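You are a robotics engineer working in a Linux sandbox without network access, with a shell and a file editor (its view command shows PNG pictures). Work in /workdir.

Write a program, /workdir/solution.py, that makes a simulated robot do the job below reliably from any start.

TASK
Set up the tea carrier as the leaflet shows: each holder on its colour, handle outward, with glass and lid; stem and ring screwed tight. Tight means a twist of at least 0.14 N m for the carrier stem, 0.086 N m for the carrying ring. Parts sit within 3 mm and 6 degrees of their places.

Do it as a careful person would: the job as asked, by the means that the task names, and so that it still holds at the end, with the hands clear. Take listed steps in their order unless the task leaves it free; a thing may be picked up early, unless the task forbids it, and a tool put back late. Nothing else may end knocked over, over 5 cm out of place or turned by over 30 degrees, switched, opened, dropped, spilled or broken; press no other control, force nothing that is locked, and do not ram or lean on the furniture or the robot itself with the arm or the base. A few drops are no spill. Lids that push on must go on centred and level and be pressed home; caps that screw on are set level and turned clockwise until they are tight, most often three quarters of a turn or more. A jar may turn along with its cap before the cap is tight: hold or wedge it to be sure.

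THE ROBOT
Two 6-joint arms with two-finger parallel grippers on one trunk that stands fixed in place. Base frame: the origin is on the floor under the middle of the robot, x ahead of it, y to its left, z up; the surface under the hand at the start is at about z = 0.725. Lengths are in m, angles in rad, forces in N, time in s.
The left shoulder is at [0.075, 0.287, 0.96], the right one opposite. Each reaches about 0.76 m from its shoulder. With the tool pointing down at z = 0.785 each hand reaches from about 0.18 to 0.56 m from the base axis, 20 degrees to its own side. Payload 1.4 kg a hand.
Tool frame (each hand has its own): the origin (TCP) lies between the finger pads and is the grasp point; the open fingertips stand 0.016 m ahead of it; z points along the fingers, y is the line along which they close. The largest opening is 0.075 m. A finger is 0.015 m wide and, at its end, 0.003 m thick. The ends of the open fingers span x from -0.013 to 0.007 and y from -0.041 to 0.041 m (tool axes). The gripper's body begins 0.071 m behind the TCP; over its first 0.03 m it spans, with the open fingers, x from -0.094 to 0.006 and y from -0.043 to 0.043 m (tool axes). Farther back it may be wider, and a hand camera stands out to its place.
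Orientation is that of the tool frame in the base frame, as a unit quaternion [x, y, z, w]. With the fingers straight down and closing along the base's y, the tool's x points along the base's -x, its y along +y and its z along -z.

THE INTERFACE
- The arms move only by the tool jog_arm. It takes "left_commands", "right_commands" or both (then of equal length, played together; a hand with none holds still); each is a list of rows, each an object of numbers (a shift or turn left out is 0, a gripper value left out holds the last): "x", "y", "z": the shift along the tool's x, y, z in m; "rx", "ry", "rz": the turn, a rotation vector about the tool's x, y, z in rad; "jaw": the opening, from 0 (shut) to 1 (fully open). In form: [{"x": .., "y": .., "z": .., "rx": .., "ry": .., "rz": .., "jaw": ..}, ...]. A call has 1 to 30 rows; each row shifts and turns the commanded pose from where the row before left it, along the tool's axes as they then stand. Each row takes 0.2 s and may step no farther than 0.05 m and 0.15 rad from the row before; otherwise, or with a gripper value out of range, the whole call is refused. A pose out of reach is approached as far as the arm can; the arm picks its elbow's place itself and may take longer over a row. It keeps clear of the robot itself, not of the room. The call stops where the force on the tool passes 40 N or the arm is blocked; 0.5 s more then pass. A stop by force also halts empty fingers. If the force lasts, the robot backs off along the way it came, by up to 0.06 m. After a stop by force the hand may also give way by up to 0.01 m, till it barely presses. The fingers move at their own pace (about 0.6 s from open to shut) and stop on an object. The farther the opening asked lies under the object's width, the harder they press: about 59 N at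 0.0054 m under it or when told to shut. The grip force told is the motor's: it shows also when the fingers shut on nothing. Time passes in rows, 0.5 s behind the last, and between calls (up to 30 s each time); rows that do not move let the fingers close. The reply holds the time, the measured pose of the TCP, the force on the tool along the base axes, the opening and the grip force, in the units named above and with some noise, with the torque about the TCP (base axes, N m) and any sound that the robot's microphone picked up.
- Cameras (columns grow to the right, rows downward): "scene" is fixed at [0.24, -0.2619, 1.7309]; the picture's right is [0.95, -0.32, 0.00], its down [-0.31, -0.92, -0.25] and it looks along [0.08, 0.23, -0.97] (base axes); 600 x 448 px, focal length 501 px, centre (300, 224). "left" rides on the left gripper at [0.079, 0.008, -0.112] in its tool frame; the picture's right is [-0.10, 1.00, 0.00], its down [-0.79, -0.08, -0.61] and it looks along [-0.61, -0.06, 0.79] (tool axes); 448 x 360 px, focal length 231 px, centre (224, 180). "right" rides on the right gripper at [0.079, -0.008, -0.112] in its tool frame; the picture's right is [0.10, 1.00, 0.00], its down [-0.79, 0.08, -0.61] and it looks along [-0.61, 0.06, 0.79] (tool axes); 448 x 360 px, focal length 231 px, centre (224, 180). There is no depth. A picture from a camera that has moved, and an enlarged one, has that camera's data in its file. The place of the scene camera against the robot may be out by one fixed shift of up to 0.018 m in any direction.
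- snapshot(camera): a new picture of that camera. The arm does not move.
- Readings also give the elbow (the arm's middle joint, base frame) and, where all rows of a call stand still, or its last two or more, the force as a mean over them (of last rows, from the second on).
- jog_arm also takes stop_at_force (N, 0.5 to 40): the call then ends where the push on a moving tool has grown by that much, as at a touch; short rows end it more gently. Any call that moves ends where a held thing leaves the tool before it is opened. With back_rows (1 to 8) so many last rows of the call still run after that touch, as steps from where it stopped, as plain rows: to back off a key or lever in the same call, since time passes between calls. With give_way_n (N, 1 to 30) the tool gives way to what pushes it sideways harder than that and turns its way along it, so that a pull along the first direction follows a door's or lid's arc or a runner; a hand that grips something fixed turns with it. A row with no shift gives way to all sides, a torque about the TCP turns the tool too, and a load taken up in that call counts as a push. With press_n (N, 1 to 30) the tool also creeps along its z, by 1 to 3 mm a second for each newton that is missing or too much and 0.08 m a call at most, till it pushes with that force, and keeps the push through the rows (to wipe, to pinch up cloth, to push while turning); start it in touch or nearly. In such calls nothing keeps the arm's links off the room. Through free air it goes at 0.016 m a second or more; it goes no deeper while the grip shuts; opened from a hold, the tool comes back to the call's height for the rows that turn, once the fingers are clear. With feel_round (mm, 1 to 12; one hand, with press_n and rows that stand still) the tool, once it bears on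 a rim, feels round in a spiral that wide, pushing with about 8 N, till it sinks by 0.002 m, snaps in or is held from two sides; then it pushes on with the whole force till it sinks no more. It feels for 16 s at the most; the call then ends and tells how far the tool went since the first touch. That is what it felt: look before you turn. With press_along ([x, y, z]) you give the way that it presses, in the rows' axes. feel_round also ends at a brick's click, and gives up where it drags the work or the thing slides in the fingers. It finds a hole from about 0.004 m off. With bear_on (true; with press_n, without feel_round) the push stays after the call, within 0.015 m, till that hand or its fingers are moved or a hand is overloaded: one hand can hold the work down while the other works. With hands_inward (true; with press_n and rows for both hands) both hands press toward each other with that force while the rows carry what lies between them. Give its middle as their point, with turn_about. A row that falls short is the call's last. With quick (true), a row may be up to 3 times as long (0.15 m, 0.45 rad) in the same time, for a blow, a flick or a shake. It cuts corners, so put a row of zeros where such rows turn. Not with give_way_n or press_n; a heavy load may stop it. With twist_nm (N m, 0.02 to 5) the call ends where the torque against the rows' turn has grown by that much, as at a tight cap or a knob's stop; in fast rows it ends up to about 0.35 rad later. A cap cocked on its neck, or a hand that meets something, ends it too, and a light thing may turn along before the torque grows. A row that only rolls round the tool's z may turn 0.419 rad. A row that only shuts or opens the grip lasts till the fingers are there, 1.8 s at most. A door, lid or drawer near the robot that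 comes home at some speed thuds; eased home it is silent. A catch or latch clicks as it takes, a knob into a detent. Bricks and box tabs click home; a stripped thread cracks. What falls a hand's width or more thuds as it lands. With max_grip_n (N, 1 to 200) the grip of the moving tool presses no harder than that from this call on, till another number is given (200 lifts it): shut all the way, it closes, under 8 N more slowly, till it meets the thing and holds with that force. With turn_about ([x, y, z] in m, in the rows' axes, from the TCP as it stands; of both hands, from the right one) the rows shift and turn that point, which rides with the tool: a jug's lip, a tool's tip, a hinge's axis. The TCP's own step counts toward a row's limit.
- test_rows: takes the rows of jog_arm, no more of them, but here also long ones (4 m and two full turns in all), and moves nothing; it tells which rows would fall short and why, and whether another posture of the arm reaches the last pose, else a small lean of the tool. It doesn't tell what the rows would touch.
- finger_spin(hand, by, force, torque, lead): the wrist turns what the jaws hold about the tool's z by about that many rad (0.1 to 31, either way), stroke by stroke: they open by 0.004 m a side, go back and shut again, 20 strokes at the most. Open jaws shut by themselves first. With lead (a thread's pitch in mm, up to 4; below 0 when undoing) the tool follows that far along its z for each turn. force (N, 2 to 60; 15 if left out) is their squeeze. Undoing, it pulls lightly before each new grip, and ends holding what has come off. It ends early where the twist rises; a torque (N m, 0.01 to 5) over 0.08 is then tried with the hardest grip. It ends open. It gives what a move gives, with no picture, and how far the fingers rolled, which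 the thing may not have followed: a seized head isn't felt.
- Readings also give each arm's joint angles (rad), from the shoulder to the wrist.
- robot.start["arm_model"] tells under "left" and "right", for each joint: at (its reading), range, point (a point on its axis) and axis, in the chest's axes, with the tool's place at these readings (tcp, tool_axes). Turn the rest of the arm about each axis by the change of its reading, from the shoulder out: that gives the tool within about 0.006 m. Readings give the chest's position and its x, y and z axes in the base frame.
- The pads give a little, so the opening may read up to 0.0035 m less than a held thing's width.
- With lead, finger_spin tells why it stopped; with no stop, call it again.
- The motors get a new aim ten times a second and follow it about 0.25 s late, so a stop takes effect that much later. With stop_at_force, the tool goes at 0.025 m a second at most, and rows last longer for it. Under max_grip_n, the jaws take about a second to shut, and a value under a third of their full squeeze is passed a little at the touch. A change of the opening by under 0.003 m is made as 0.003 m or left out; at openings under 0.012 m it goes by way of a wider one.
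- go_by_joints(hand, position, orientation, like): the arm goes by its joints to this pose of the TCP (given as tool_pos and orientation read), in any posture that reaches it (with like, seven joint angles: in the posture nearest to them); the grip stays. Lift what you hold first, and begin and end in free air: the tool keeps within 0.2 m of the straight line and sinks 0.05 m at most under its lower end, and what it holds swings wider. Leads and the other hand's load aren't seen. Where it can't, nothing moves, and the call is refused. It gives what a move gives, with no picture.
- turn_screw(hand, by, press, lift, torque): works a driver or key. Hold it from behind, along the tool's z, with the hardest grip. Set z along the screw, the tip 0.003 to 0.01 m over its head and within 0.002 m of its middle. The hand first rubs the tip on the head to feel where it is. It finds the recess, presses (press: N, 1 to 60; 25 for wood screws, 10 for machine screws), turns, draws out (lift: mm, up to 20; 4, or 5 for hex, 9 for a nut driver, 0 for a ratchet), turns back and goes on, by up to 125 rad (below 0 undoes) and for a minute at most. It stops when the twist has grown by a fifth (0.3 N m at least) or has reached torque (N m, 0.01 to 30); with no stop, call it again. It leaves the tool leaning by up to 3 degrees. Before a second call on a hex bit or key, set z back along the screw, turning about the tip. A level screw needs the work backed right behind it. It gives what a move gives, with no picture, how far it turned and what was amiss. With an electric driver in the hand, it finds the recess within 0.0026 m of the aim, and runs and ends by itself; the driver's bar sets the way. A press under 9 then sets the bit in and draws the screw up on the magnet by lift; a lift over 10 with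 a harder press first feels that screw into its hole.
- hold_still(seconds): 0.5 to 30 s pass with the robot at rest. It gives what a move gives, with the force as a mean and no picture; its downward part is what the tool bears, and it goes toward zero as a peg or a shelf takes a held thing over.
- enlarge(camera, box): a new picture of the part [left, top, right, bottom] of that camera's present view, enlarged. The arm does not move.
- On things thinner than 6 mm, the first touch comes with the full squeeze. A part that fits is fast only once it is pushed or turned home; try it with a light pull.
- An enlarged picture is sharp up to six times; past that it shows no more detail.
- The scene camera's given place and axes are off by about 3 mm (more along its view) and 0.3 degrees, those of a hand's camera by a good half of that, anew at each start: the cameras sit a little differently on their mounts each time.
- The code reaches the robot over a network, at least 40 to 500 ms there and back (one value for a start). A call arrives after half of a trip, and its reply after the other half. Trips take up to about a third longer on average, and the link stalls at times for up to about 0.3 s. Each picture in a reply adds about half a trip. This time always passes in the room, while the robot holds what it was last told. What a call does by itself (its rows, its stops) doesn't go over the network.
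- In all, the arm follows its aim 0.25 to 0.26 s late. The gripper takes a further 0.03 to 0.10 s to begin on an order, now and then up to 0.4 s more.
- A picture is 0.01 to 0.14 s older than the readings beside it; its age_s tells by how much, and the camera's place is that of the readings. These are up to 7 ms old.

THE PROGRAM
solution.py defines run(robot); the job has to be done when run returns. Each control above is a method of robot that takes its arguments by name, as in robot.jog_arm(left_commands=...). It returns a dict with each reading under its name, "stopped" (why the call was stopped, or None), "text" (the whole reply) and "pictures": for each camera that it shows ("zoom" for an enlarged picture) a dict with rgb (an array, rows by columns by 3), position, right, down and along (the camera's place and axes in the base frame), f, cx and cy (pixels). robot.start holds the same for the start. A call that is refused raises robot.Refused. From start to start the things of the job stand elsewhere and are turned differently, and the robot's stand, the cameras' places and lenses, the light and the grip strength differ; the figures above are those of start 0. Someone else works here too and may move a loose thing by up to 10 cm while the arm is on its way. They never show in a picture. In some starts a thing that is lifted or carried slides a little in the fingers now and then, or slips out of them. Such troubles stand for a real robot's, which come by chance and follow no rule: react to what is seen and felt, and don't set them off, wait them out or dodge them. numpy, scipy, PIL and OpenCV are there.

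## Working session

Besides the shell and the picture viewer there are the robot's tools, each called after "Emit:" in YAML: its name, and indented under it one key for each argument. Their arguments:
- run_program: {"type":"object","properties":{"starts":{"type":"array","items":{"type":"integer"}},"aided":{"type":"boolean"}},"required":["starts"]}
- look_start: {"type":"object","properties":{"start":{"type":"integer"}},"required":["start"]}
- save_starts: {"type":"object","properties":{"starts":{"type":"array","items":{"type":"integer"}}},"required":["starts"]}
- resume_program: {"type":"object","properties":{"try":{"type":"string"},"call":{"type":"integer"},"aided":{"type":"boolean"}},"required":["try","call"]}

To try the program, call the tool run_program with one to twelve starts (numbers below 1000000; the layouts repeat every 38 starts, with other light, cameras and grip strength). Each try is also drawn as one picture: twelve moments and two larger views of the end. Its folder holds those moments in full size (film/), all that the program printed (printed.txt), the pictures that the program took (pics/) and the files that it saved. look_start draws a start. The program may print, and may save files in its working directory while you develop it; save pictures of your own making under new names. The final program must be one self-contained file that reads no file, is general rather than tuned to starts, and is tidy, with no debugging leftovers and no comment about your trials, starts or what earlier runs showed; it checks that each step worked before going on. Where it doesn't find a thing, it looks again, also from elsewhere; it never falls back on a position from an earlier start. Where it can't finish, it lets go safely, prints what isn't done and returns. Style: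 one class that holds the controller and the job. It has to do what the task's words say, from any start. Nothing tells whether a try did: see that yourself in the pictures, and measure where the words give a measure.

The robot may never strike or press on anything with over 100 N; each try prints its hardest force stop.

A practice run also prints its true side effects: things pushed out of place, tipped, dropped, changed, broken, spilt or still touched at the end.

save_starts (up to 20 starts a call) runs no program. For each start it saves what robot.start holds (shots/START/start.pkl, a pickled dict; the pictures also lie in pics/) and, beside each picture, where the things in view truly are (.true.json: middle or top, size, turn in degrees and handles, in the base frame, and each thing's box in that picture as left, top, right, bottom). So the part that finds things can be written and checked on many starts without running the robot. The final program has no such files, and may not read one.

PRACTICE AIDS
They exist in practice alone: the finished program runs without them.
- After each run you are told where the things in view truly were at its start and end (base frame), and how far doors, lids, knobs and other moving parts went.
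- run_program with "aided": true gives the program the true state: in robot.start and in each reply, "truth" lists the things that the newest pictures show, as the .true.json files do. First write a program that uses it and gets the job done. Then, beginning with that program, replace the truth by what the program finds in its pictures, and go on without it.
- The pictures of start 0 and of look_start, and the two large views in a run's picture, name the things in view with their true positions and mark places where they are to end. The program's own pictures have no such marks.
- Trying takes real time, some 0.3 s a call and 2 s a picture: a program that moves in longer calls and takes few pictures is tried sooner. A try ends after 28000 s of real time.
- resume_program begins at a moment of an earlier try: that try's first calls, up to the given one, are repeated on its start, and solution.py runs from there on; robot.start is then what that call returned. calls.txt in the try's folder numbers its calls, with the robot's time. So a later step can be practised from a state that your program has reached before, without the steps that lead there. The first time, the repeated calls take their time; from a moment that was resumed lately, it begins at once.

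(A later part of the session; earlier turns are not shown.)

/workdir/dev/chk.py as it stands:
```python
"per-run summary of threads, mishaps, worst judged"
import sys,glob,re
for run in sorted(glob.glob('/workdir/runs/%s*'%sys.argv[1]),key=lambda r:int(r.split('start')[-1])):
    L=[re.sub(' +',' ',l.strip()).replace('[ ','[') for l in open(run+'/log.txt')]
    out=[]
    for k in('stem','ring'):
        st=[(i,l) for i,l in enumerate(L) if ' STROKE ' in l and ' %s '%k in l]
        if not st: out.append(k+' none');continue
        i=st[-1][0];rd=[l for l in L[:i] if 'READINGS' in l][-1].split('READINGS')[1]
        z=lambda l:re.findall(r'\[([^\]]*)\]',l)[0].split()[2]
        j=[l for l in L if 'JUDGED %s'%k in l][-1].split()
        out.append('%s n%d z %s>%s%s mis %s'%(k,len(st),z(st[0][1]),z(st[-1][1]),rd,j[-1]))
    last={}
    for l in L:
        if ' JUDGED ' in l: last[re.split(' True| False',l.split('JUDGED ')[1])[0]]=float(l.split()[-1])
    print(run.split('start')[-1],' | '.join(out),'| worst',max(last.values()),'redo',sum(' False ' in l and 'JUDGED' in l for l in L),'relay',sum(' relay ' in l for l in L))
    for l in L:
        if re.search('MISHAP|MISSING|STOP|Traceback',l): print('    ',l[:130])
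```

Emit:
run_program:
  starts: [39,40,41,43,45,47,50,52,54,55]

```text
start 39: the program ran to its end; ended at 2330 s after 1139 calls; force stops 0; side effects: none; picture: runs/031_start39/film.png
truly, at the start (base frame, m): tea carrier middle [0.465, -0.007, 0.734], turned -89.0 degrees; red glass holder middle [0.457, 0.178, 0.743], turned 35.0 degrees; small tea glass middle [0.346, -0.164, 0.764], turned -55.0 degrees; tea lid middle [0.653, 0.181, 0.738], turned -84.0 degrees; yellow glass holder middle [0.358, 0.282, 0.743], turned 105.0 degrees; small tea glass middle [0.449, -0.185, 0.764], turned 80.0 degrees; tea lid middle [0.631, 0.082, 0.738], turned 19.0 degrees; green glass holder middle [0.356, 0.153, 0.743], turned 39.0 degrees; small tea glass middle [0.528, -0.163, 0.764], turned -104.0 degrees; tea lid middle [0.63, 0.005, 0.738], turned -90.0 degrees; blue glass holder middle [0.548, 0.177, 0.743], turned 56.0 degrees; small tea glass middle [0.342, -0.3, 0.764], turned 25.0 degrees; tea lid middle [0.656, -0.079, 0.738], turned 142.0 degrees; white glass holder middle [0.454, 0.27, 0.743], turned 59.0 degrees; small tea glass middle [0.46, -0.279, 0.764], turned -82.0 degrees; tea lid middle [0.679, -0.184, 0.738], turned -15.0 degrees
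truly, at the end (base frame, m): tea carrier middle [0.465, -0.008, 0.734], turned -89.0 degrees; red glass holder middle [0.391, -0.009, 0.747], turned -179.0 degrees; small tea glass middle [0.519, 0.031, 0.772], turned -38.0 degrees; tea lid middle [0.445, -0.07, 0.819], turned -122.0 degrees; yellow glass holder middle [0.444, -0.078, 0.747], turned -107.0 degrees; small tea glass middle [0.444, 0.054, 0.772], turned 89.0 degrees; tea lid middle [0.519, -0.046, 0.819], turned -2.0 degrees; green glass holder middle [0.526, -0.05, 0.747], turned -36.0 degrees; small tea glass middle [0.399, -0.009, 0.772], turned -96.0 degrees; tea lid middle [0.518, 0.032, 0.819], turned -83.0 degrees; blue glass holder middle [0.526, 0.037, 0.747], turned 37.0 degrees; small tea glass middle [0.519, -0.046, 0.772], turned 50.0 degrees; tea lid middle [0.445, 0.054, 0.819], turned 160.0 degrees; white glass holder middle [0.441, 0.063, 0.747], turned 111.0 degrees; small tea glass middle [0.446, -0.071, 0.772], turned -50.0 degrees; tea lid middle [0.399, -0.009, 0.819], turned 16.0 degrees
Mishap: the holder for the yellow place is not where it was
The stem is tight at 0.45 N m
The ring is tight at 0.25 N m
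Not done: nothing
real 3173 cpu 261 calls 1139

start 40: the program ran to its end; ended at 2916 s after 1124 calls; force stops 0; side effects: none; picture: runs/031_start40/film.png
truly, at the start (base frame, m): tea carrier middle [0.4, -0.145, 0.734], turned -90.0 degrees; red glass holder middle [0.435, 0.021, 0.743], turned 39.0 degrees; small tea glass middle [0.318, -0.366, 0.764], turned -179.0 degrees; tea lid middle [0.616, 0.013, 0.738], turned -172.0 degrees; yellow glass holder middle [0.308, 0.125, 0.743], turned 167.0 degrees; small tea glass middle [0.39, -0.327, 0.764], turned -6.0 degrees; tea lid middle [0.562, -0.066, 0.738], turned -87.0 degrees; green glass holder middle [0.326, 0.02, 0.743], turned 46.0 degrees; small tea glass middle [0.543, -0.295, 0.764], turned -71.0 degrees; tea lid middle [0.588, -0.14, 0.738], turned -85.0 degrees; blue glass holder middle [0.538, 0.028, 0.743], turned 89.0 degrees; small tea glass middle [0.296, -0.436, 0.764], turned -85.0 degrees; tea lid middle [0.558, -0.215, 0.738], turned 91.0 degrees; white glass holder middle [0.466, 0.122, 0.743], turned 152.0 degrees; small tea glass middle [0.719, -0.413, 0.764], turned 11.0 degrees; tea lid middle [0.597, -0.376, 0.738], turned -90.0 degrees
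truly, at the end (base frame, m): tea carrier middle [0.4, -0.145, 0.734], turned -90.0 degrees; red glass holder middle [0.326, -0.144, 0.747], turned 180.0 degrees; small tea glass middle [0.453, -0.183, 0.772], turned -144.0 degrees; tea lid middle [0.454, -0.107, 0.819], turned 174.0 degrees; yellow glass holder middle [0.377, -0.215, 0.747], turned -108.0 degrees; tea lid middle [0.453, -0.182, 0.819], turned -63.0 degrees; green glass holder middle [0.46, -0.189, 0.747], turned -35.0 degrees; tea lid middle [0.335, -0.144, 0.819], turned -106.0 degrees; small tea glass middle [0.379, -0.082, 0.772], turned 11.0 degrees; tea lid middle [0.379, -0.208, 0.819], turned 102.0 degrees; white glass holder middle [0.377, -0.074, 0.747], turned 108.0 degrees; tea lid middle [0.38, -0.081, 0.819], turned -23.0 degrees; carrier sugar bowl middle [0.4, -0.144, 0.873], turned -119.0 degrees; copper bowl cover middle [0.4, -0.144, 0.893], turned 165.0 degrees; carrier stem middle [0.4, -0.145, 0.823], turned -9.0 degrees; carrying ring middle [0.4, -0.145, 0.933], turned -60.0 degrees
Mishap: the glass for the yellow place is not where it was
The stem is tight at 0.28 N m
Mishap: the ring is off its thread
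Stopped: the ring was not found
Not done: ring
real 3626 cpu 713 calls 1124

start 41: the program ran to its end; ended at 2022 s after 1081 calls; force stops 0; side effects: none; picture: runs/031_start41/film.png
truly, at the start (base frame, m): tea carrier middle [0.434, -0.037, 0.734], turned -92.0 degrees; red glass holder middle [0.439, 0.125, 0.743], turned 25.0 degrees; small tea glass middle [0.336, -0.187, 0.764], turned -90.0 degrees; tea lid middle [0.653, 0.114, 0.738], turned 75.0 degrees; yellow glass holder middle [0.331, 0.224, 0.743], turned 146.0 degrees; small tea glass middle [0.434, -0.244, 0.764], turned -101.0 degrees; tea lid middle [0.63, 0.04, 0.738], turned -90.0 degrees; green glass holder middle [0.313, 0.126, 0.743], turned -83.0 degrees; small tea glass middle [0.57, -0.232, 0.764], turned 39.0 degrees; tea lid middle [0.613, -0.044, 0.738], turned -4.0 degrees; blue glass holder middle [0.55, 0.133, 0.743], turned 55.0 degrees; small tea glass middle [0.335, -0.353, 0.764], turned -46.0 degrees; tea lid middle [0.617, -0.145, 0.738], turned -98.0 degrees; white glass holder middle [0.454, 0.22, 0.743], turned 59.0 degrees; small tea glass middle [0.458, -0.352, 0.764], turned 101.0 degrees; tea lid middle [0.639, -0.336, 0.738], turned 56.0 degrees
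truly, at the end (base frame, m): tea carrier middle [0.343, -0.088, 0.734], turned -19.0 degrees; red glass holder middle [0.32, -0.158, 0.747], turned -109.0 degrees; small tea glass middle [0.323, -0.025, 0.772], turned -3.0 degrees; tea lid middle [0.398, -0.051, 0.819], turned 130.0 degrees; yellow glass holder middle [0.403, -0.133, 0.747], turned -38.0 degrees; small tea glass middle [0.397, -0.128, 0.772], turned -16.0 degrees; tea lid middle [0.396, -0.128, 0.819], turned -46.0 degrees; green glass holder middle [0.405, -0.046, 0.747], turned 34.0 degrees; small tea glass middle [0.323, -0.151, 0.772], turned 144.0 degrees; tea lid middle [0.322, -0.024, 0.819], turned 53.0 degrees; blue glass holder middle [0.322, -0.017, 0.747], turned 107.0 degrees; tea lid middle [0.322, -0.151, 0.819], turned -8.0 degrees; white glass holder middle [0.27, -0.087, 0.747], turned 179.0 degrees; small tea glass middle [0.398, -0.051, 0.772], turned -162.0 degrees; tea lid middle [0.278, -0.088, 0.819], turned 145.0 degrees; carrier sugar bowl middle [0.344, -0.088, 0.873], turned -47.0 degrees
The stem is tight at 0.56 N m
The ring is tight at 0.34 N m
Mishap: the tray is not where it was
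Mishap: the tray is not where it was
Not done: nothing
real 2946 cpu 270 calls 1081

start 43: the program ran to its end; ended at 2275 s after 1094 calls; force stops 0; side effects: none; picture: runs/031_start43/film.png
truly, at the start (base frame, m): tea carrier middle [0.4, -0.095, 0.734], turned -90.0 degrees; red glass holder middle [0.41, 0.073, 0.743], turned 75.0 degrees; small tea glass middle [0.316, -0.281, 0.764], turned 167.0 degrees; tea lid middle [0.595, 0.068, 0.738], turned -67.0 degrees; yellow glass holder middle [0.284, 0.153, 0.743], turned 172.0 degrees; small tea glass middle [0.667, -0.357, 0.764], turned 105.0 degrees; tea lid middle [0.627, -0.015, 0.738], turned 78.0 degrees; green glass holder middle [0.32, 0.061, 0.743], turned -12.0 degrees; small tea glass middle [0.505, -0.252, 0.764], turned 92.0 degrees; tea lid middle [0.578, -0.093, 0.738], turned -85.0 degrees; blue glass holder middle [0.503, 0.058, 0.743], turned 168.0 degrees; small tea glass middle [0.286, -0.372, 0.764], turned 8.0 degrees; tea lid middle [0.61, -0.176, 0.738], turned -65.0 degrees; white glass holder middle [0.423, 0.173, 0.743], turned 59.0 degrees; small tea glass middle [0.411, -0.396, 0.764], turned -175.0 degrees; tea lid middle [0.598, -0.269, 0.738], turned -87.0 degrees
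truly, at the end (base frame, m): tea carrier middle [0.4, -0.096, 0.734], turned -90.0 degrees; red glass holder middle [0.326, -0.096, 0.747], turned -179.0 degrees; small tea glass middle [0.38, -0.033, 0.772], turned -154.0 degrees; tea lid middle [0.454, -0.135, 0.819], turned -94.0 degrees; yellow glass holder middle [0.377, -0.166, 0.747], turned -108.0 degrees; small tea glass middle [0.335, -0.094, 0.772], turned 155.0 degrees; tea lid middle [0.38, -0.033, 0.819], turned 75.0 degrees; green glass holder middle [0.46, -0.14, 0.747], turned -37.0 degrees; small tea glass middle [0.453, -0.134, 0.772], turned 114.0 degrees; tea lid middle [0.381, -0.157, 0.819], turned -109.0 degrees; blue glass holder middle [0.461, -0.052, 0.747], turned 36.0 degrees; small tea glass middle [0.454, -0.057, 0.772], turned 66.0 degrees; tea lid middle [0.334, -0.095, 0.819], turned -36.0 degrees; white glass holder middle [0.378, -0.025, 0.747], turned 108.0 degrees; small tea glass middle [0.38, -0.158, 0.772], turned -154.0 degrees; tea lid middle [0.454, -0.056, 0.819], turned -52.0 degrees
The stem is tight at 0.46 N m
The ring is tight at 0.23 N m
Not done: nothing
real 3317 cpu 252 calls 1094

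start 45: the program ran to its end; ended at 1906 s after 991 calls; force stops 0; side effects: none; picture: runs/031_start45/film.png
truly, at the start (base frame, m): tea carrier middle [0.316, -0.083, 0.734], turned -91.0 degrees; red glass holder middle [0.357, 0.078, 0.743], turned 35.0 degrees; small tea glass middle [0.251, -0.262, 0.764], turned 133.0 degrees; tea lid middle [0.53, 0.075, 0.738], turned -90.0 degrees; yellow glass holder middle [0.243, 0.187, 0.743], turned 15.0 degrees; small tea glass middle [0.347, -0.241, 0.764], turned -87.0 degrees; tea lid middle [0.507, -0.012, 0.738], turned -7.0 degrees; green glass holder middle [0.261, 0.089, 0.743], turned 51.0 degrees; small tea glass middle [0.445, -0.246, 0.764], turned 5.0 degrees; tea lid middle [0.536, -0.103, 0.738], turned -109.0 degrees; blue glass holder middle [0.445, 0.08, 0.743], turned 53.0 degrees; small tea glass middle [0.273, -0.356, 0.764], turned -162.0 degrees; tea lid middle [0.552, -0.213, 0.738], turned -111.0 degrees; white glass holder middle [0.37, 0.182, 0.743], turned 120.0 degrees; small tea glass middle [0.351, -0.387, 0.764], turned -84.0 degrees; tea lid middle [0.531, -0.394, 0.738], turned 56.0 degrees
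truly, at the end (base frame, m): tea carrier middle [0.316, -0.083, 0.734], turned -91.0 degrees; red glass holder middle [0.241, -0.082, 0.747], turned 179.0 degrees; small tea glass middle [0.296, -0.02, 0.772], turned -177.0 degrees; tea lid middle [0.37, -0.123, 0.819], turned -117.0 degrees; yellow glass holder middle [0.292, -0.153, 0.747], turned -110.0 degrees; tea lid middle [0.294, -0.146, 0.819], turned -16.0 degrees; green glass holder middle [0.375, -0.127, 0.747], turned -37.0 degrees; small tea glass middle [0.369, -0.122, 0.772], turned 25.0 degrees; tea lid middle [0.37, -0.045, 0.819], turned -84.0 degrees; blue glass holder middle [0.377, -0.041, 0.747], turned 35.0 degrees; tea lid middle [0.25, -0.082, 0.819], turned -58.0 degrees; white glass holder middle [0.295, -0.012, 0.747], turned 107.0 degrees; tea lid middle [0.296, -0.02, 0.819], turned 103.0 degrees; carrier sugar bowl middle [0.316, -0.084, 0.873], turned 144.0 degrees; copper bowl cover middle [0.317, -0.083, 0.893], turned 37.0 degrees; carrier stem middle [0.316, -0.083, 0.823], turned -2.0 degrees
Mishap: the left arm was stopped: stopped in row 8 (left hand): the held thing left the tool; the commanded pose is now the measured one
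Mishap: the holder for the red place is not where it was
The stem is tight at 0.49 N m
The ring is tight at 0.28 N m
Not done: nothing
real 2803 cpu 244 calls 991

start 47: the program ran to its end; ended at 2071 s after 1032 calls; force stops 0; side effects: none; picture: runs/031_start47/film.png
truly, at the start (base frame, m): tea carrier middle [0.438, 0.044, 0.734], turned -89.0 degrees; red glass holder middle [0.457, 0.228, 0.743], turned 35.0 degrees; small tea glass middle [0.382, -0.126, 0.764], turned 176.0 degrees; tea lid middle [0.657, 0.241, 0.738], turned -107.0 degrees; yellow glass holder middle [0.341, 0.319, 0.743], turned 13.0 degrees; small tea glass middle [0.462, -0.127, 0.764], turned 94.0 degrees; tea lid middle [0.676, 0.132, 0.738], turned -95.0 degrees; green glass holder middle [0.349, 0.222, 0.743], turned 50.0 degrees; small tea glass middle [0.537, -0.128, 0.764], turned -83.0 degrees; tea lid middle [0.627, 0.043, 0.738], turned -120.0 degrees; blue glass holder middle [0.545, 0.225, 0.743], turned 53.0 degrees; small tea glass middle [0.297, -0.174, 0.764], turned 133.0 degrees; tea lid middle [0.748, -0.226, 0.738], turned 160.0 degrees; white glass holder middle [0.44, 0.336, 0.743], turned -53.0 degrees; small tea glass middle [0.394, -0.229, 0.764], turned 63.0 degrees; tea lid middle [0.642, -0.089, 0.738], turned 25.0 degrees
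truly, at the end (base frame, m): tea carrier middle [0.438, 0.043, 0.734], turned -89.0 degrees; red glass holder middle [0.364, 0.042, 0.747], turned -179.0 degrees; small tea glass middle [0.373, 0.042, 0.772], turned -166.0 degrees; tea lid middle [0.373, 0.04, 0.819], turned -135.0 degrees; yellow glass holder middle [0.417, -0.028, 0.747], turned -107.0 degrees; small tea glass middle [0.493, 0.005, 0.772], turned 109.0 degrees; tea lid middle [0.493, 0.004, 0.819], turned -111.0 degrees; green glass holder middle [0.5, 0.0, 0.747], turned -35.0 degrees; small tea glass middle [0.42, -0.021, 0.772], turned -59.0 degrees; tea lid middle [0.419, -0.021, 0.819], turned -98.0 degrees; blue glass holder middle [0.498, 0.088, 0.747], turned 37.0 degrees; small tea glass middle [0.417, 0.105, 0.772], turned 152.0 degrees; tea lid middle [0.491, 0.083, 0.819], turned -144.0 degrees; white glass holder middle [0.414, 0.114, 0.747], turned 109.0 degrees; small tea glass middle [0.492, 0.083, 0.772], turned 121.0 degrees; tea lid middle [0.418, 0.105, 0.819], turned 52.0 degrees
The stem is tight at 0.55 N m
The ring is tight at 0.34 N m
Not done: nothing
real 2973 cpu 224 calls 1032

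start 50: the program ran to its end; ended at 2100 s after 1000 calls; force stops 0; side effects: none; picture: runs/031_start50/film.png
truly, at the start (base frame, m): tea carrier middle [0.289, 0.017, 0.734], turned -90.0 degrees; red glass holder middle [0.307, 0.183, 0.743], turned 40.0 degrees; small tea glass middle [0.2, -0.16, 0.764], turned -88.0 degrees; tea lid middle [0.497, 0.184, 0.738], turned -102.0 degrees; yellow glass holder middle [0.199, 0.288, 0.743], turned 66.0 degrees; small tea glass middle [0.285, -0.135, 0.764], turned -174.0 degrees; tea lid middle [0.461, 0.089, 0.738], turned -80.0 degrees; green glass holder middle [0.206, 0.189, 0.743], turned 41.0 degrees; small tea glass middle [0.359, -0.146, 0.764], turned -95.0 degrees; tea lid middle [0.445, 0.008, 0.738], turned 90.0 degrees; blue glass holder middle [0.396, 0.179, 0.743], turned 69.0 degrees; small tea glass middle [0.198, -0.252, 0.764], turned 153.0 degrees; tea lid middle [0.481, -0.083, 0.738], turned 27.0 degrees; white glass holder middle [0.379, 0.276, 0.743], turned 93.0 degrees; small tea glass middle [0.288, -0.225, 0.764], turned -89.0 degrees; tea lid middle [0.438, -0.184, 0.738], turned -84.0 degrees
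truly, at the end (base frame, m): tea carrier middle [0.289, 0.018, 0.734], turned -90.0 degrees; red glass holder middle [0.215, 0.017, 0.747], turned -179.0 degrees; small tea glass middle [0.222, 0.017, 0.772], turned -56.0 degrees; tea lid middle [0.223, 0.017, 0.819], turned -153.0 degrees; yellow glass holder middle [0.267, -0.054, 0.747], turned -108.0 degrees; small tea glass middle [0.27, -0.046, 0.772], turned -172.0 degrees; tea lid middle [0.343, 0.058, 0.819], turned -94.0 degrees; green glass holder middle [0.35, -0.025, 0.747], turned -36.0 degrees; small tea glass middle [0.342, -0.021, 0.772], turned -69.0 degrees; tea lid middle [0.343, -0.021, 0.819], turned 101.0 degrees; blue glass holder middle [0.349, 0.061, 0.747], turned 36.0 degrees; small tea glass middle [0.268, 0.081, 0.772], turned 141.0 degrees; tea lid middle [0.268, 0.08, 0.819], turned 65.0 degrees; white glass holder middle [0.265, 0.089, 0.747], turned 109.0 degrees; small tea glass middle [0.342, 0.057, 0.772], turned -61.0 degrees; tea lid middle [0.27, -0.045, 0.819], turned -62.0 degrees
Mishap: the holder for the white place is not where it was
Mishap: the glass for the white place is not where it was
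The stem is tight at 0.35 N m
The ring is tight at 0.34 N m
Not done: nothing
real 3019 cpu 338 calls 1000

start 52: the program ran to its end; ended at 3967 s after 1457 calls; force stops 0; side effects: none; picture: runs/031_start52/film.png
truly, at the start (base frame, m): tea carrier middle [0.374, -0.109, 0.734], turned -94.0 degrees; red glass holder middle [0.407, 0.078, 0.743], turned 35.0 degrees; small tea glass middle [0.31, -0.274, 0.764], turned -75.0 degrees; tea lid middle [0.595, 0.076, 0.738], turned -86.0 degrees; yellow glass holder middle [0.314, 0.17, 0.743], turned 8.0 degrees; small tea glass middle [0.41, -0.355, 0.764], turned -116.0 degrees; tea lid middle [0.592, -0.006, 0.738], turned -88.0 degrees; green glass holder middle [0.305, 0.063, 0.743], turned -36.0 degrees; small tea glass middle [0.494, -0.267, 0.764], turned -99.0 degrees; tea lid middle [0.569, -0.111, 0.738], turned -89.0 degrees; blue glass holder middle [0.496, 0.066, 0.743], turned 57.0 degrees; small tea glass middle [0.298, -0.363, 0.764], turned 163.0 degrees; tea lid middle [0.563, -0.191, 0.738], turned -89.0 degrees; white glass holder middle [0.404, 0.17, 0.743], turned 59.0 degrees; small tea glass middle [0.686, -0.387, 0.764], turned -59.0 degrees; tea lid middle [0.595, -0.279, 0.738], turned -90.0 degrees
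truly, at the end (base frame, m): tea carrier middle [0.373, -0.109, 0.734], turned -94.0 degrees; red glass holder middle [0.298, -0.105, 0.747], turned 176.0 degrees; small tea glass middle [0.307, -0.105, 0.772], turned -48.0 degrees; tea lid middle [0.424, -0.152, 0.819], turned -116.0 degrees; yellow glass holder middle [0.345, -0.178, 0.747], turned -112.0 degrees; small tea glass middle [0.424, -0.151, 0.772], turned 12.0 degrees; tea lid middle [0.357, -0.044, 0.819], turned -84.0 degrees; green glass holder middle [0.431, -0.156, 0.747], turned -40.0 degrees; tea lid middle [0.349, -0.17, 0.819], turned -91.0 degrees; blue glass holder middle [0.437, -0.069, 0.747], turned 32.0 degrees; small tea glass middle [0.429, -0.074, 0.772], turned -142.0 degrees; tea lid middle [0.307, -0.105, 0.819], turned -62.0 degrees; white glass holder middle [0.354, -0.038, 0.747], turned 106.0 degrees; small tea glass middle [0.356, -0.045, 0.772], turned 58.0 degrees; tea lid middle [0.43, -0.073, 0.819], turned -63.0 degrees; carrier sugar bowl middle [0.373, -0.109, 0.873], turned -127.0 degrees
Mishap: the right arm was stopped: stopped in row 8 (right hand): the held thing left the tool; the commanded pose is now the measured one
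The stem is tight at 0.55 N m
Mishap: the ring is off its thread
Mishap: no hand can bring the ring to its place
Mishap: no hand can bring the ring to its place
Stopped: the ring was not found
Not done: ring
real 5153 cpu 1240 calls 1457

start 54: the program ran to its end; ended at 2036 s after 975 calls; force stops 0; side effects: none; picture: runs/031_start54/film.png
truly, at the start (base frame, m): tea carrier middle [0.35, -0.045, 0.734], turned -90.0 degrees; red glass holder middle [0.357, 0.128, 0.743], turned 35.0 degrees; small tea glass middle [0.227, -0.221, 0.764], turned 2.0 degrees; tea lid middle [0.537, 0.134, 0.738], turned -87.0 degrees; yellow glass holder middle [0.266, 0.219, 0.743], turned 41.0 degrees; small tea glass middle [0.339, -0.214, 0.764], turned -162.0 degrees; tea lid middle [0.514, 0.038, 0.738], turned -104.0 degrees; green glass holder middle [0.259, 0.128, 0.743], turned 33.0 degrees; small tea glass middle [0.424, -0.228, 0.764], turned -78.0 degrees; tea lid middle [0.552, -0.04, 0.738], turned -96.0 degrees; blue glass holder middle [0.445, 0.13, 0.743], turned 53.0 degrees; small tea glass middle [0.248, -0.301, 0.764], turned 108.0 degrees; tea lid middle [0.56, -0.133, 0.738], turned -81.0 degrees; white glass holder middle [0.354, 0.22, 0.743], turned 59.0 degrees; small tea glass middle [0.349, -0.354, 0.764], turned 43.0 degrees; tea lid middle [0.558, -0.212, 0.738], turned -102.0 degrees
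truly, at the end (base frame, m): tea carrier middle [0.35, -0.045, 0.734], turned -90.0 degrees; small tea glass middle [0.404, -0.006, 0.772], turned 52.0 degrees; tea lid middle [0.331, 0.017, 0.819], turned -117.0 degrees; yellow glass holder middle [0.327, -0.116, 0.747], turned -108.0 degrees; small tea glass middle [0.403, -0.083, 0.772], turned -139.0 degrees; tea lid middle [0.405, -0.007, 0.819], turned -118.0 degrees; green glass holder middle [0.41, -0.089, 0.747], turned -37.0 degrees; tea lid middle [0.404, -0.084, 0.819], turned -102.0 degrees; blue glass holder middle [0.411, -0.002, 0.747], turned 36.0 degrees; small tea glass middle [0.33, 0.018, 0.772], turned 176.0 degrees; tea lid middle [0.285, -0.044, 0.819], turned -50.0 degrees; white glass holder middle [0.328, 0.026, 0.747], turned 108.0 degrees; small tea glass middle [0.329, -0.108, 0.772], turned 76.0 degrees; tea lid middle [0.329, -0.109, 0.819], turned -78.0 degrees; carrier sugar bowl middle [0.35, -0.045, 0.873], turned 94.0 degrees; copper bowl cover middle [0.35, -0.045, 0.893], turned -132.0 degrees
Mishap: the right arm was stopped: stopped in row 6 (right hand): the held thing left the tool; the commanded pose is now the measured one
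The stem is tight at 0.36 N m
The ring is tight at 0.37 N m
Not done: nothing
real 2865 cpu 254 calls 975

start 55: the program ran to its end; ended at 2424 s after 1104 calls; force stops 0; side effects: none; picture: runs/031_start55/film.png
truly, at the start (base frame, m): tea carrier middle [0.419, -0.05, 0.734], turned -90.0 degrees; red glass holder middle [0.384, 0.125, 0.743], turned 126.0 degrees; small tea glass middle [0.274, -0.233, 0.764], turned -24.0 degrees; tea lid middle [0.586, 0.122, 0.738], turned -81.0 degrees; yellow glass holder middle [0.282, 0.221, 0.743], turned -55.0 degrees; small tea glass middle [0.373, -0.219, 0.764], turned -113.0 degrees; tea lid middle [0.596, 0.034, 0.738], turned -96.0 degrees; green glass holder middle [0.291, 0.112, 0.743], turned 79.0 degrees; small tea glass middle [0.496, -0.218, 0.764], turned 104.0 degrees; tea lid middle [0.594, -0.04, 0.738], turned -92.0 degrees; blue glass holder middle [0.493, 0.104, 0.743], turned 86.0 degrees; small tea glass middle [0.27, -0.33, 0.764], turned -106.0 degrees; tea lid middle [0.587, -0.119, 0.738], turned -171.0 degrees; white glass holder middle [0.393, 0.225, 0.743], turned -8.0 degrees; small tea glass middle [0.35, -0.324, 0.764], turned 155.0 degrees; tea lid middle [0.555, -0.318, 0.738], turned -76.0 degrees
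truly, at the end (base frame, m): tea carrier middle [0.419, -0.05, 0.734], turned -90.0 degrees; red glass holder middle [0.344, -0.05, 0.747], turned -180.0 degrees; small tea glass middle [0.399, 0.012, 0.772], turned 9.0 degrees; tea lid middle [0.399, -0.113, 0.819], turned -110.0 degrees; yellow glass holder middle [0.396, -0.122, 0.747], turned -108.0 degrees; small tea glass middle [0.473, -0.012, 0.772], turned -89.0 degrees; tea lid middle [0.474, -0.013, 0.819], turned -95.0 degrees; green glass holder middle [0.479, -0.094, 0.747], turned -36.0 degrees; small tea glass middle [0.353, -0.049, 0.772], turned 136.0 degrees; tea lid middle [0.472, -0.09, 0.819], turned -119.0 degrees; blue glass holder middle [0.48, -0.007, 0.747], turned 36.0 degrees; small tea glass middle [0.398, -0.113, 0.772], turned -83.0 degrees; tea lid middle [0.353, -0.05, 0.819], turned -152.0 degrees; white glass holder middle [0.397, 0.02, 0.747], turned 108.0 degrees; small tea glass middle [0.473, -0.089, 0.772], turned -169.0 degrees; tea lid middle [0.399, 0.012, 0.819], turned -60.0 degrees
Mishap: the holder for the white place is not where it was
Mishap: the left arm was stopped: stopped in row 8 (left hand): the held thing left the tool; the commanded pose is now the measured one
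The stem is tight at 0.54 N m
The ring is tight at 0.30 N m
Not done: nothing
real 3319 cpu 261 calls 1104
```

```bash
cd /workdir; python dev/chk.py 031 2>&1 | cut -c1-200; for s in 40 52; do echo == $s; awk '/PLAN ring.*seat/{f=1} f' runs/031_start$s/log.txt | grep -v "twist\|  miss" | awk '{print} /MISHAP/{exit}' | cut -c1-170 | tail -22; done
```

```text
39 stem n11 z 11.8>8.1 [0.61, 0.44, 0.44, 0.45] mis 0.08 | ring n25 z 183.3>178.1 [0.36, 0.25, 0.26, 0.22] mis 0.16 | worst 0.46 redo 2 relay 1
     194 t423 MISHAP the holder for the yellow place is not where it was
Traceback (most recent call last):
  File "/workdir/dev/chk.py", line 11, in <module>
    j=[l for l in L if 'JUDGED %s'%k in l][-1].split()
      ~~~~~~~~~~~~~~~~~~~~~~~~~~~~~~~~~~~~^^^^
IndexError: list index out of range
== 40
835 t1832 follow 835 [177, 175] 0.2s cover:0.69 [-0.1 -0.3  0.5] ring:0.60 [-0.1 -0.2  0.3]
835 t1832 STROKE 1 ring 0.6 [  0.   -0.  183.5] [   0.2   -0.  -100.7] [ 391.9 -144.7  724.9] [  0.1   0.  179.8]
836 t1837   back [-47.99  42.41] 50.0 [ 0.09  0.64 -2.9  -0.08  0.28 -0.4 ]
845 t1849 follow 845 [202, 203] 0.2s cover:0.71 [ 0.5 -0.4  0.5] ring:0.65 [ 0.5 -0.4  0.3]
845 t1849 STROKE 2 ring 0.65 [ -0.    0.  183.3] [ -0.3  -0.  159.8] [ 391.9 -144.8  724.9] [  0.1   0.  179.8]
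846 t1853   back [-57.15  32.88] 45.00000000000001 [ 0.38  1.9  -2.49 -0.05  0.07 -0.53]
854 t1864 follow 854 [176, 174] 0.2s cover:0.68 [-0.  -0.3  0.5] ring:0.62 [-0.  -0.2  0.4]
854 t1864 STROKE 3 ring 0.62 [ -0.   -0.  183.1] [  0.2   0.1 -99.9] [ 391.9 -144.8  724.9] [  0.1   0.  179.8]
855 t1868   back [-47.45  43.16] 50.0 [-0.21  0.08 -1.69 -0.02  0.28 -0.53]
864 t1879 follow 864 [193, 197] 0.2s cover:0.68 [ 0.  -0.4  0.5] ring:0.62 [-0.  -0.4  0.3]
864 t1879 STROKE 4 ring 0.62 [ -0.    0.  182.8] [ -0.3  -0.2 161.3] [ 391.9 -144.8  724.9] [  0.1   0.  179.8]
865 t1884   back [-56.62  34.36] 45.00000000000001 [-1.55  0.28 -0.33 -0.1  -0.21 -0.44]
873 t1894 follow 873 [169, 170] 0.2s cover:0.63 [ 0.6  0.2 -0.2] ring:0.60 [ 0.6  0.2 -0.5]
873 t1894 STROKE 5 ring 0.6 [ -0.   -0.  182.6] [  0.1  -0.2 -98.6] [ 391.9 -144.8  724.9] [  0.1   0.  179.8]
874 t1898   back [-46.16  44.42] 50.0 [ 1.27  0.76 -1.03 -0.15  0.01  0.06]
883 t1910 follow 883 [180, 198] 0.2s cover:0.66 [-0.8 -0.4  0.4] ring:0.57 [-0.8 -0.4  0.1]
883 t1910 STROKE 6 ring 0.57 [  0.    0.  182.3] [ -0.1   0.1 162.9] [ 391.9 -144.8  724.9] [  0.1   0.  179.8]
884 t1914   back [-54.99  36.03] 50.0 [-1.47  0.59 -2.27 -0.25 -0.02 -0.6 ]
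893 t1926 follow 893 [47, 153] 0.2s cover:0.51 [ 1.3 -5.1  1.5] ring:0.59 [ 1.4 -5.1  1.5]
893 t1926 STROKE 7 ring 0.59 [ -0.1   0.  182.4] [   0.1   -0.  -117.4] [ 393.  -149.4  724.9] [  0.1   0.  179.8]
894 t1930   back [-64.14  25.78] 45.00000000000001 [ 0.31 -0.83 10.46 -0.98 -0.77 -0.35]
895 t1932 MISHAP the ring is off its thread
== 52
963 t1955 follow 963 [183, 186] 0.2s cover:0.78 [ 0.8  0.3 -0.2] ring:0.58 [ 0.9  0.3 -0.2]
963 t1955 STROKE 13 ring 0.58 [ -0.2  -0.  180.9] [   0.2    0.2 -100.4] [ 365.3 -112.   724.9] [  0.1  -0.  175.8]
964 t1960   back [-51.81  38.75] 40.000000000000014 [-0.1   0.24  1.   -0.08  0.32 -0.43]
973 t1971 follow 973 [203, 204] 0.2s cover:0.79 [-0.3  0.1 -0.1] ring:0.61 [-0.3  0.1 -0.5]
973 t1971 STROKE 14 ring 0.61 [ -0.   -0.  180.6] [ -0.2  -0.  160.1] [ 365.3 -112.   724.9] [  0.1  -0.  175.8]
974 t1975   back [-61.14  29.25] 35.00000000000002 [ 0.25  1.17 -1.23 -0.24  0.3  -0.32]
982 t1984 follow 982 [192, 194] 0.2s cover:0.80 [ 0.6 -0.   0.2] ring:0.62 [0.7 0.  0. ]
982 t1984 STROKE 15 ring 0.62 [ -0.1  -0.  180.5] [  0.3   0.1 -99.6] [ 365.3 -111.9  724.9] [  0.1  -0.  175.8]
983 t1989   back [-50.95  39.52] 40.000000000000014 [ 0.71  1.1  -0.83  0.1   0.35 -0.4 ]
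992 t2000 follow 992 [202, 202] 0.2s cover:0.78 [-0.1 -0.  -0. ] ring:0.61 [-0.1  0.  -0.4]
992 t2000 STROKE 16 ring 0.61 [  0.   -0.  180.1] [ -0.4  -0.  161.6] [ 365.3 -111.9  724.9] [  0.1  -0.  175.8]
993 t2004   back [-60.39  30.79] 40.000000000000014 [ 0.12  0.77 -0.6  -0.49  0.13 -0.39]
1002 t2015 follow 1002 [169, 169] 0.2s cover:0.79 [-0.5 -0.1  0.3] ring:0.53 [-0.4 -0.1  0. ]
1002 t2015 STROKE 17 ring 0.53 [ -0.1   0.  179.8] [   0.1   -0.2 -118. ] [ 365.3 -111.9  724.9] [  0.1  -0.  175.8]
1003 t2020   back [-69.22  21.14] 40.000000000000014 [-0.1   1.36  0.74 -0.31 -0.01 -0.36]
1011 t2029 follow 1011 [199, 197] 0.2s cover:0.74 [-0.2 -0.   0. ] ring:0.63 [-0.2 -0.  -0.2]
1011 t2029 STROKE 18 ring 0.63 [  0.   -0.  179.6] [ -0.3  -0.  162.6] [ 365.3 -111.9  724.9] [  0.1  -0.  175.8]
1012 t2034   back [-58.99  31.79] 40.000000000000014 [ 1.2   1.79  2.06  0.03  0.15 -0.34]
1021 t2045 follow 1021 [163, 163] 0.2s cover:0.78 [-0.1 -0.1  0.3] ring:0.52 [-0.  -0.1 -0. ]
1021 t2045 STROKE 19 ring 0.52 [ -0.1   0.  179.4] [   0.    -0.1 -117.1] [ 365.3 -111.9  724.9] [  0.1  -0.  175.8]
1022 t2049   back [-68.27  22.1 ] 40.000000000000014 [ 2.07 -0.09  6.66 -0.79 -0.56 -0.21]
1023 t2051 MISHAP the ring is off its thread
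```

```bash
cd /workdir && awk '/READINGS/{n=NR} {l[NR]=$0} END{for(i=n-12;i<=n+10;i++)print l[i]}' runs/031_start41/log.txt | cut -c1-190
```

```text
1023 t1899   twist [-0.37, 0.34, 0.03] [1.4, 1.7, 0.6] 36.4 [  2.19  -0.8  221.62]
1025 t1900 follow 1025 [214, 210] 0.2s cover:0.71 [-0.3 -0.2 -0.3] ring:0.68 [-0.3 -0.1 -0.5]
1025 t1900 STROKE 22 ring 0.68 [ -0.   -0.  178.7] [  -0.3    0.3 -126.5] [430.7 -32.4 724.8] [  0.1  -0.  178.6]
1026 t1904   back [-74.92  16.28] 25.000000000000004 [-4.34  1.53 -4.02  0.03  0.99 -0.3 ]
1029 t1908   twist [-0.09, -0.04, 0.03] [-0.4, -0.3, 0.0] 4.5 [  4.85   2.87 217.  ]
1030 t1909   twist [0.02, 0.01, 0.01] [0.1, -1.5, 0.0] 4.5 [  5.62   0.95 217.09]
1031 t1910   twist [-0.06, -0.01, 0.04] [0.0, -0.2, 0.0] 4.5 [  5.58  -0.27 217.23]
1032 t1912   twist [-0.03, -0.03, 0.18] [-0.8, -2.2, -0.1] 4.5 [  5.24  -2.6  217.16]
1035 t1914 READINGS [0.18, 0.17, 0.15, 0.13]
1036 t1916   twist [0.04, 0.14, 0.25] [0.5, -1.9, -0.1] 4.5 [  4.94  -3.24 217.18]
1039 t1918 READINGS [0.25, 0.23, 0.22, 0.19]
1040 t1919   twist [-0.03, -0.11, 0.41] [-0.6, -1.5, -0.4] 4.8 [  4.1   -3.18 217.09]
1043 t1922 READINGS [0.41, 0.35, 0.33, 0.33]
1045 t1923 follow 1045 [203, 203] 0.2s cover:0.74 [-0.1 -0.1 -0.1] ring:0.67 [-0.1 -0.1 -0.3]
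1045 t1923 STROKE 23 ring 0.67 [  0.    0.  178.5] [  0.    0.1 -44.2] [430.7 -32.4 724.8] [  0.1  -0.  178.6]
1047 t1924 follow 1047 [201, 202] 0.2s cover:0.72 [ 0.2 -0.1  0.3] ring:0.66 [ 0.2 -0.1  0.3]
1047 t1924 JUDGED ring True 0.66 [0.  0.  0.3] [  0.    0.3 -44.2] 0.12
1051 t1931 follow 1051 [0, 0] 0.5s 
1051 t1931 MISHAP the tray is not where it was
1056 t1945 follow 1056 [0, 0, 0, 0, 0, 90, 0, 0, 0, 0, 0, 0, 0, 46] 0.6s tray:0.50 [-97.2   8.7  -0.1]
1060 t1958 follow 1060 [52, 38] 4.8s holder:0.35 [-0.6 -0.3 -0.2] glass:0.23 [-0.6 -0.3 -0.2] lid:0.35 [-0.6 -0.2 -0.2]
1062 t1967 follow 1062 [89, 110] 4.4s glass:0.29 [-0.4  1.4  0. ] glass:0.25 [5.6 8.2 0. ] lid:0.56 [-0.5  1.3  0. ]
1064 t1975 follow 1064 [0, 0] 0.5s 
```

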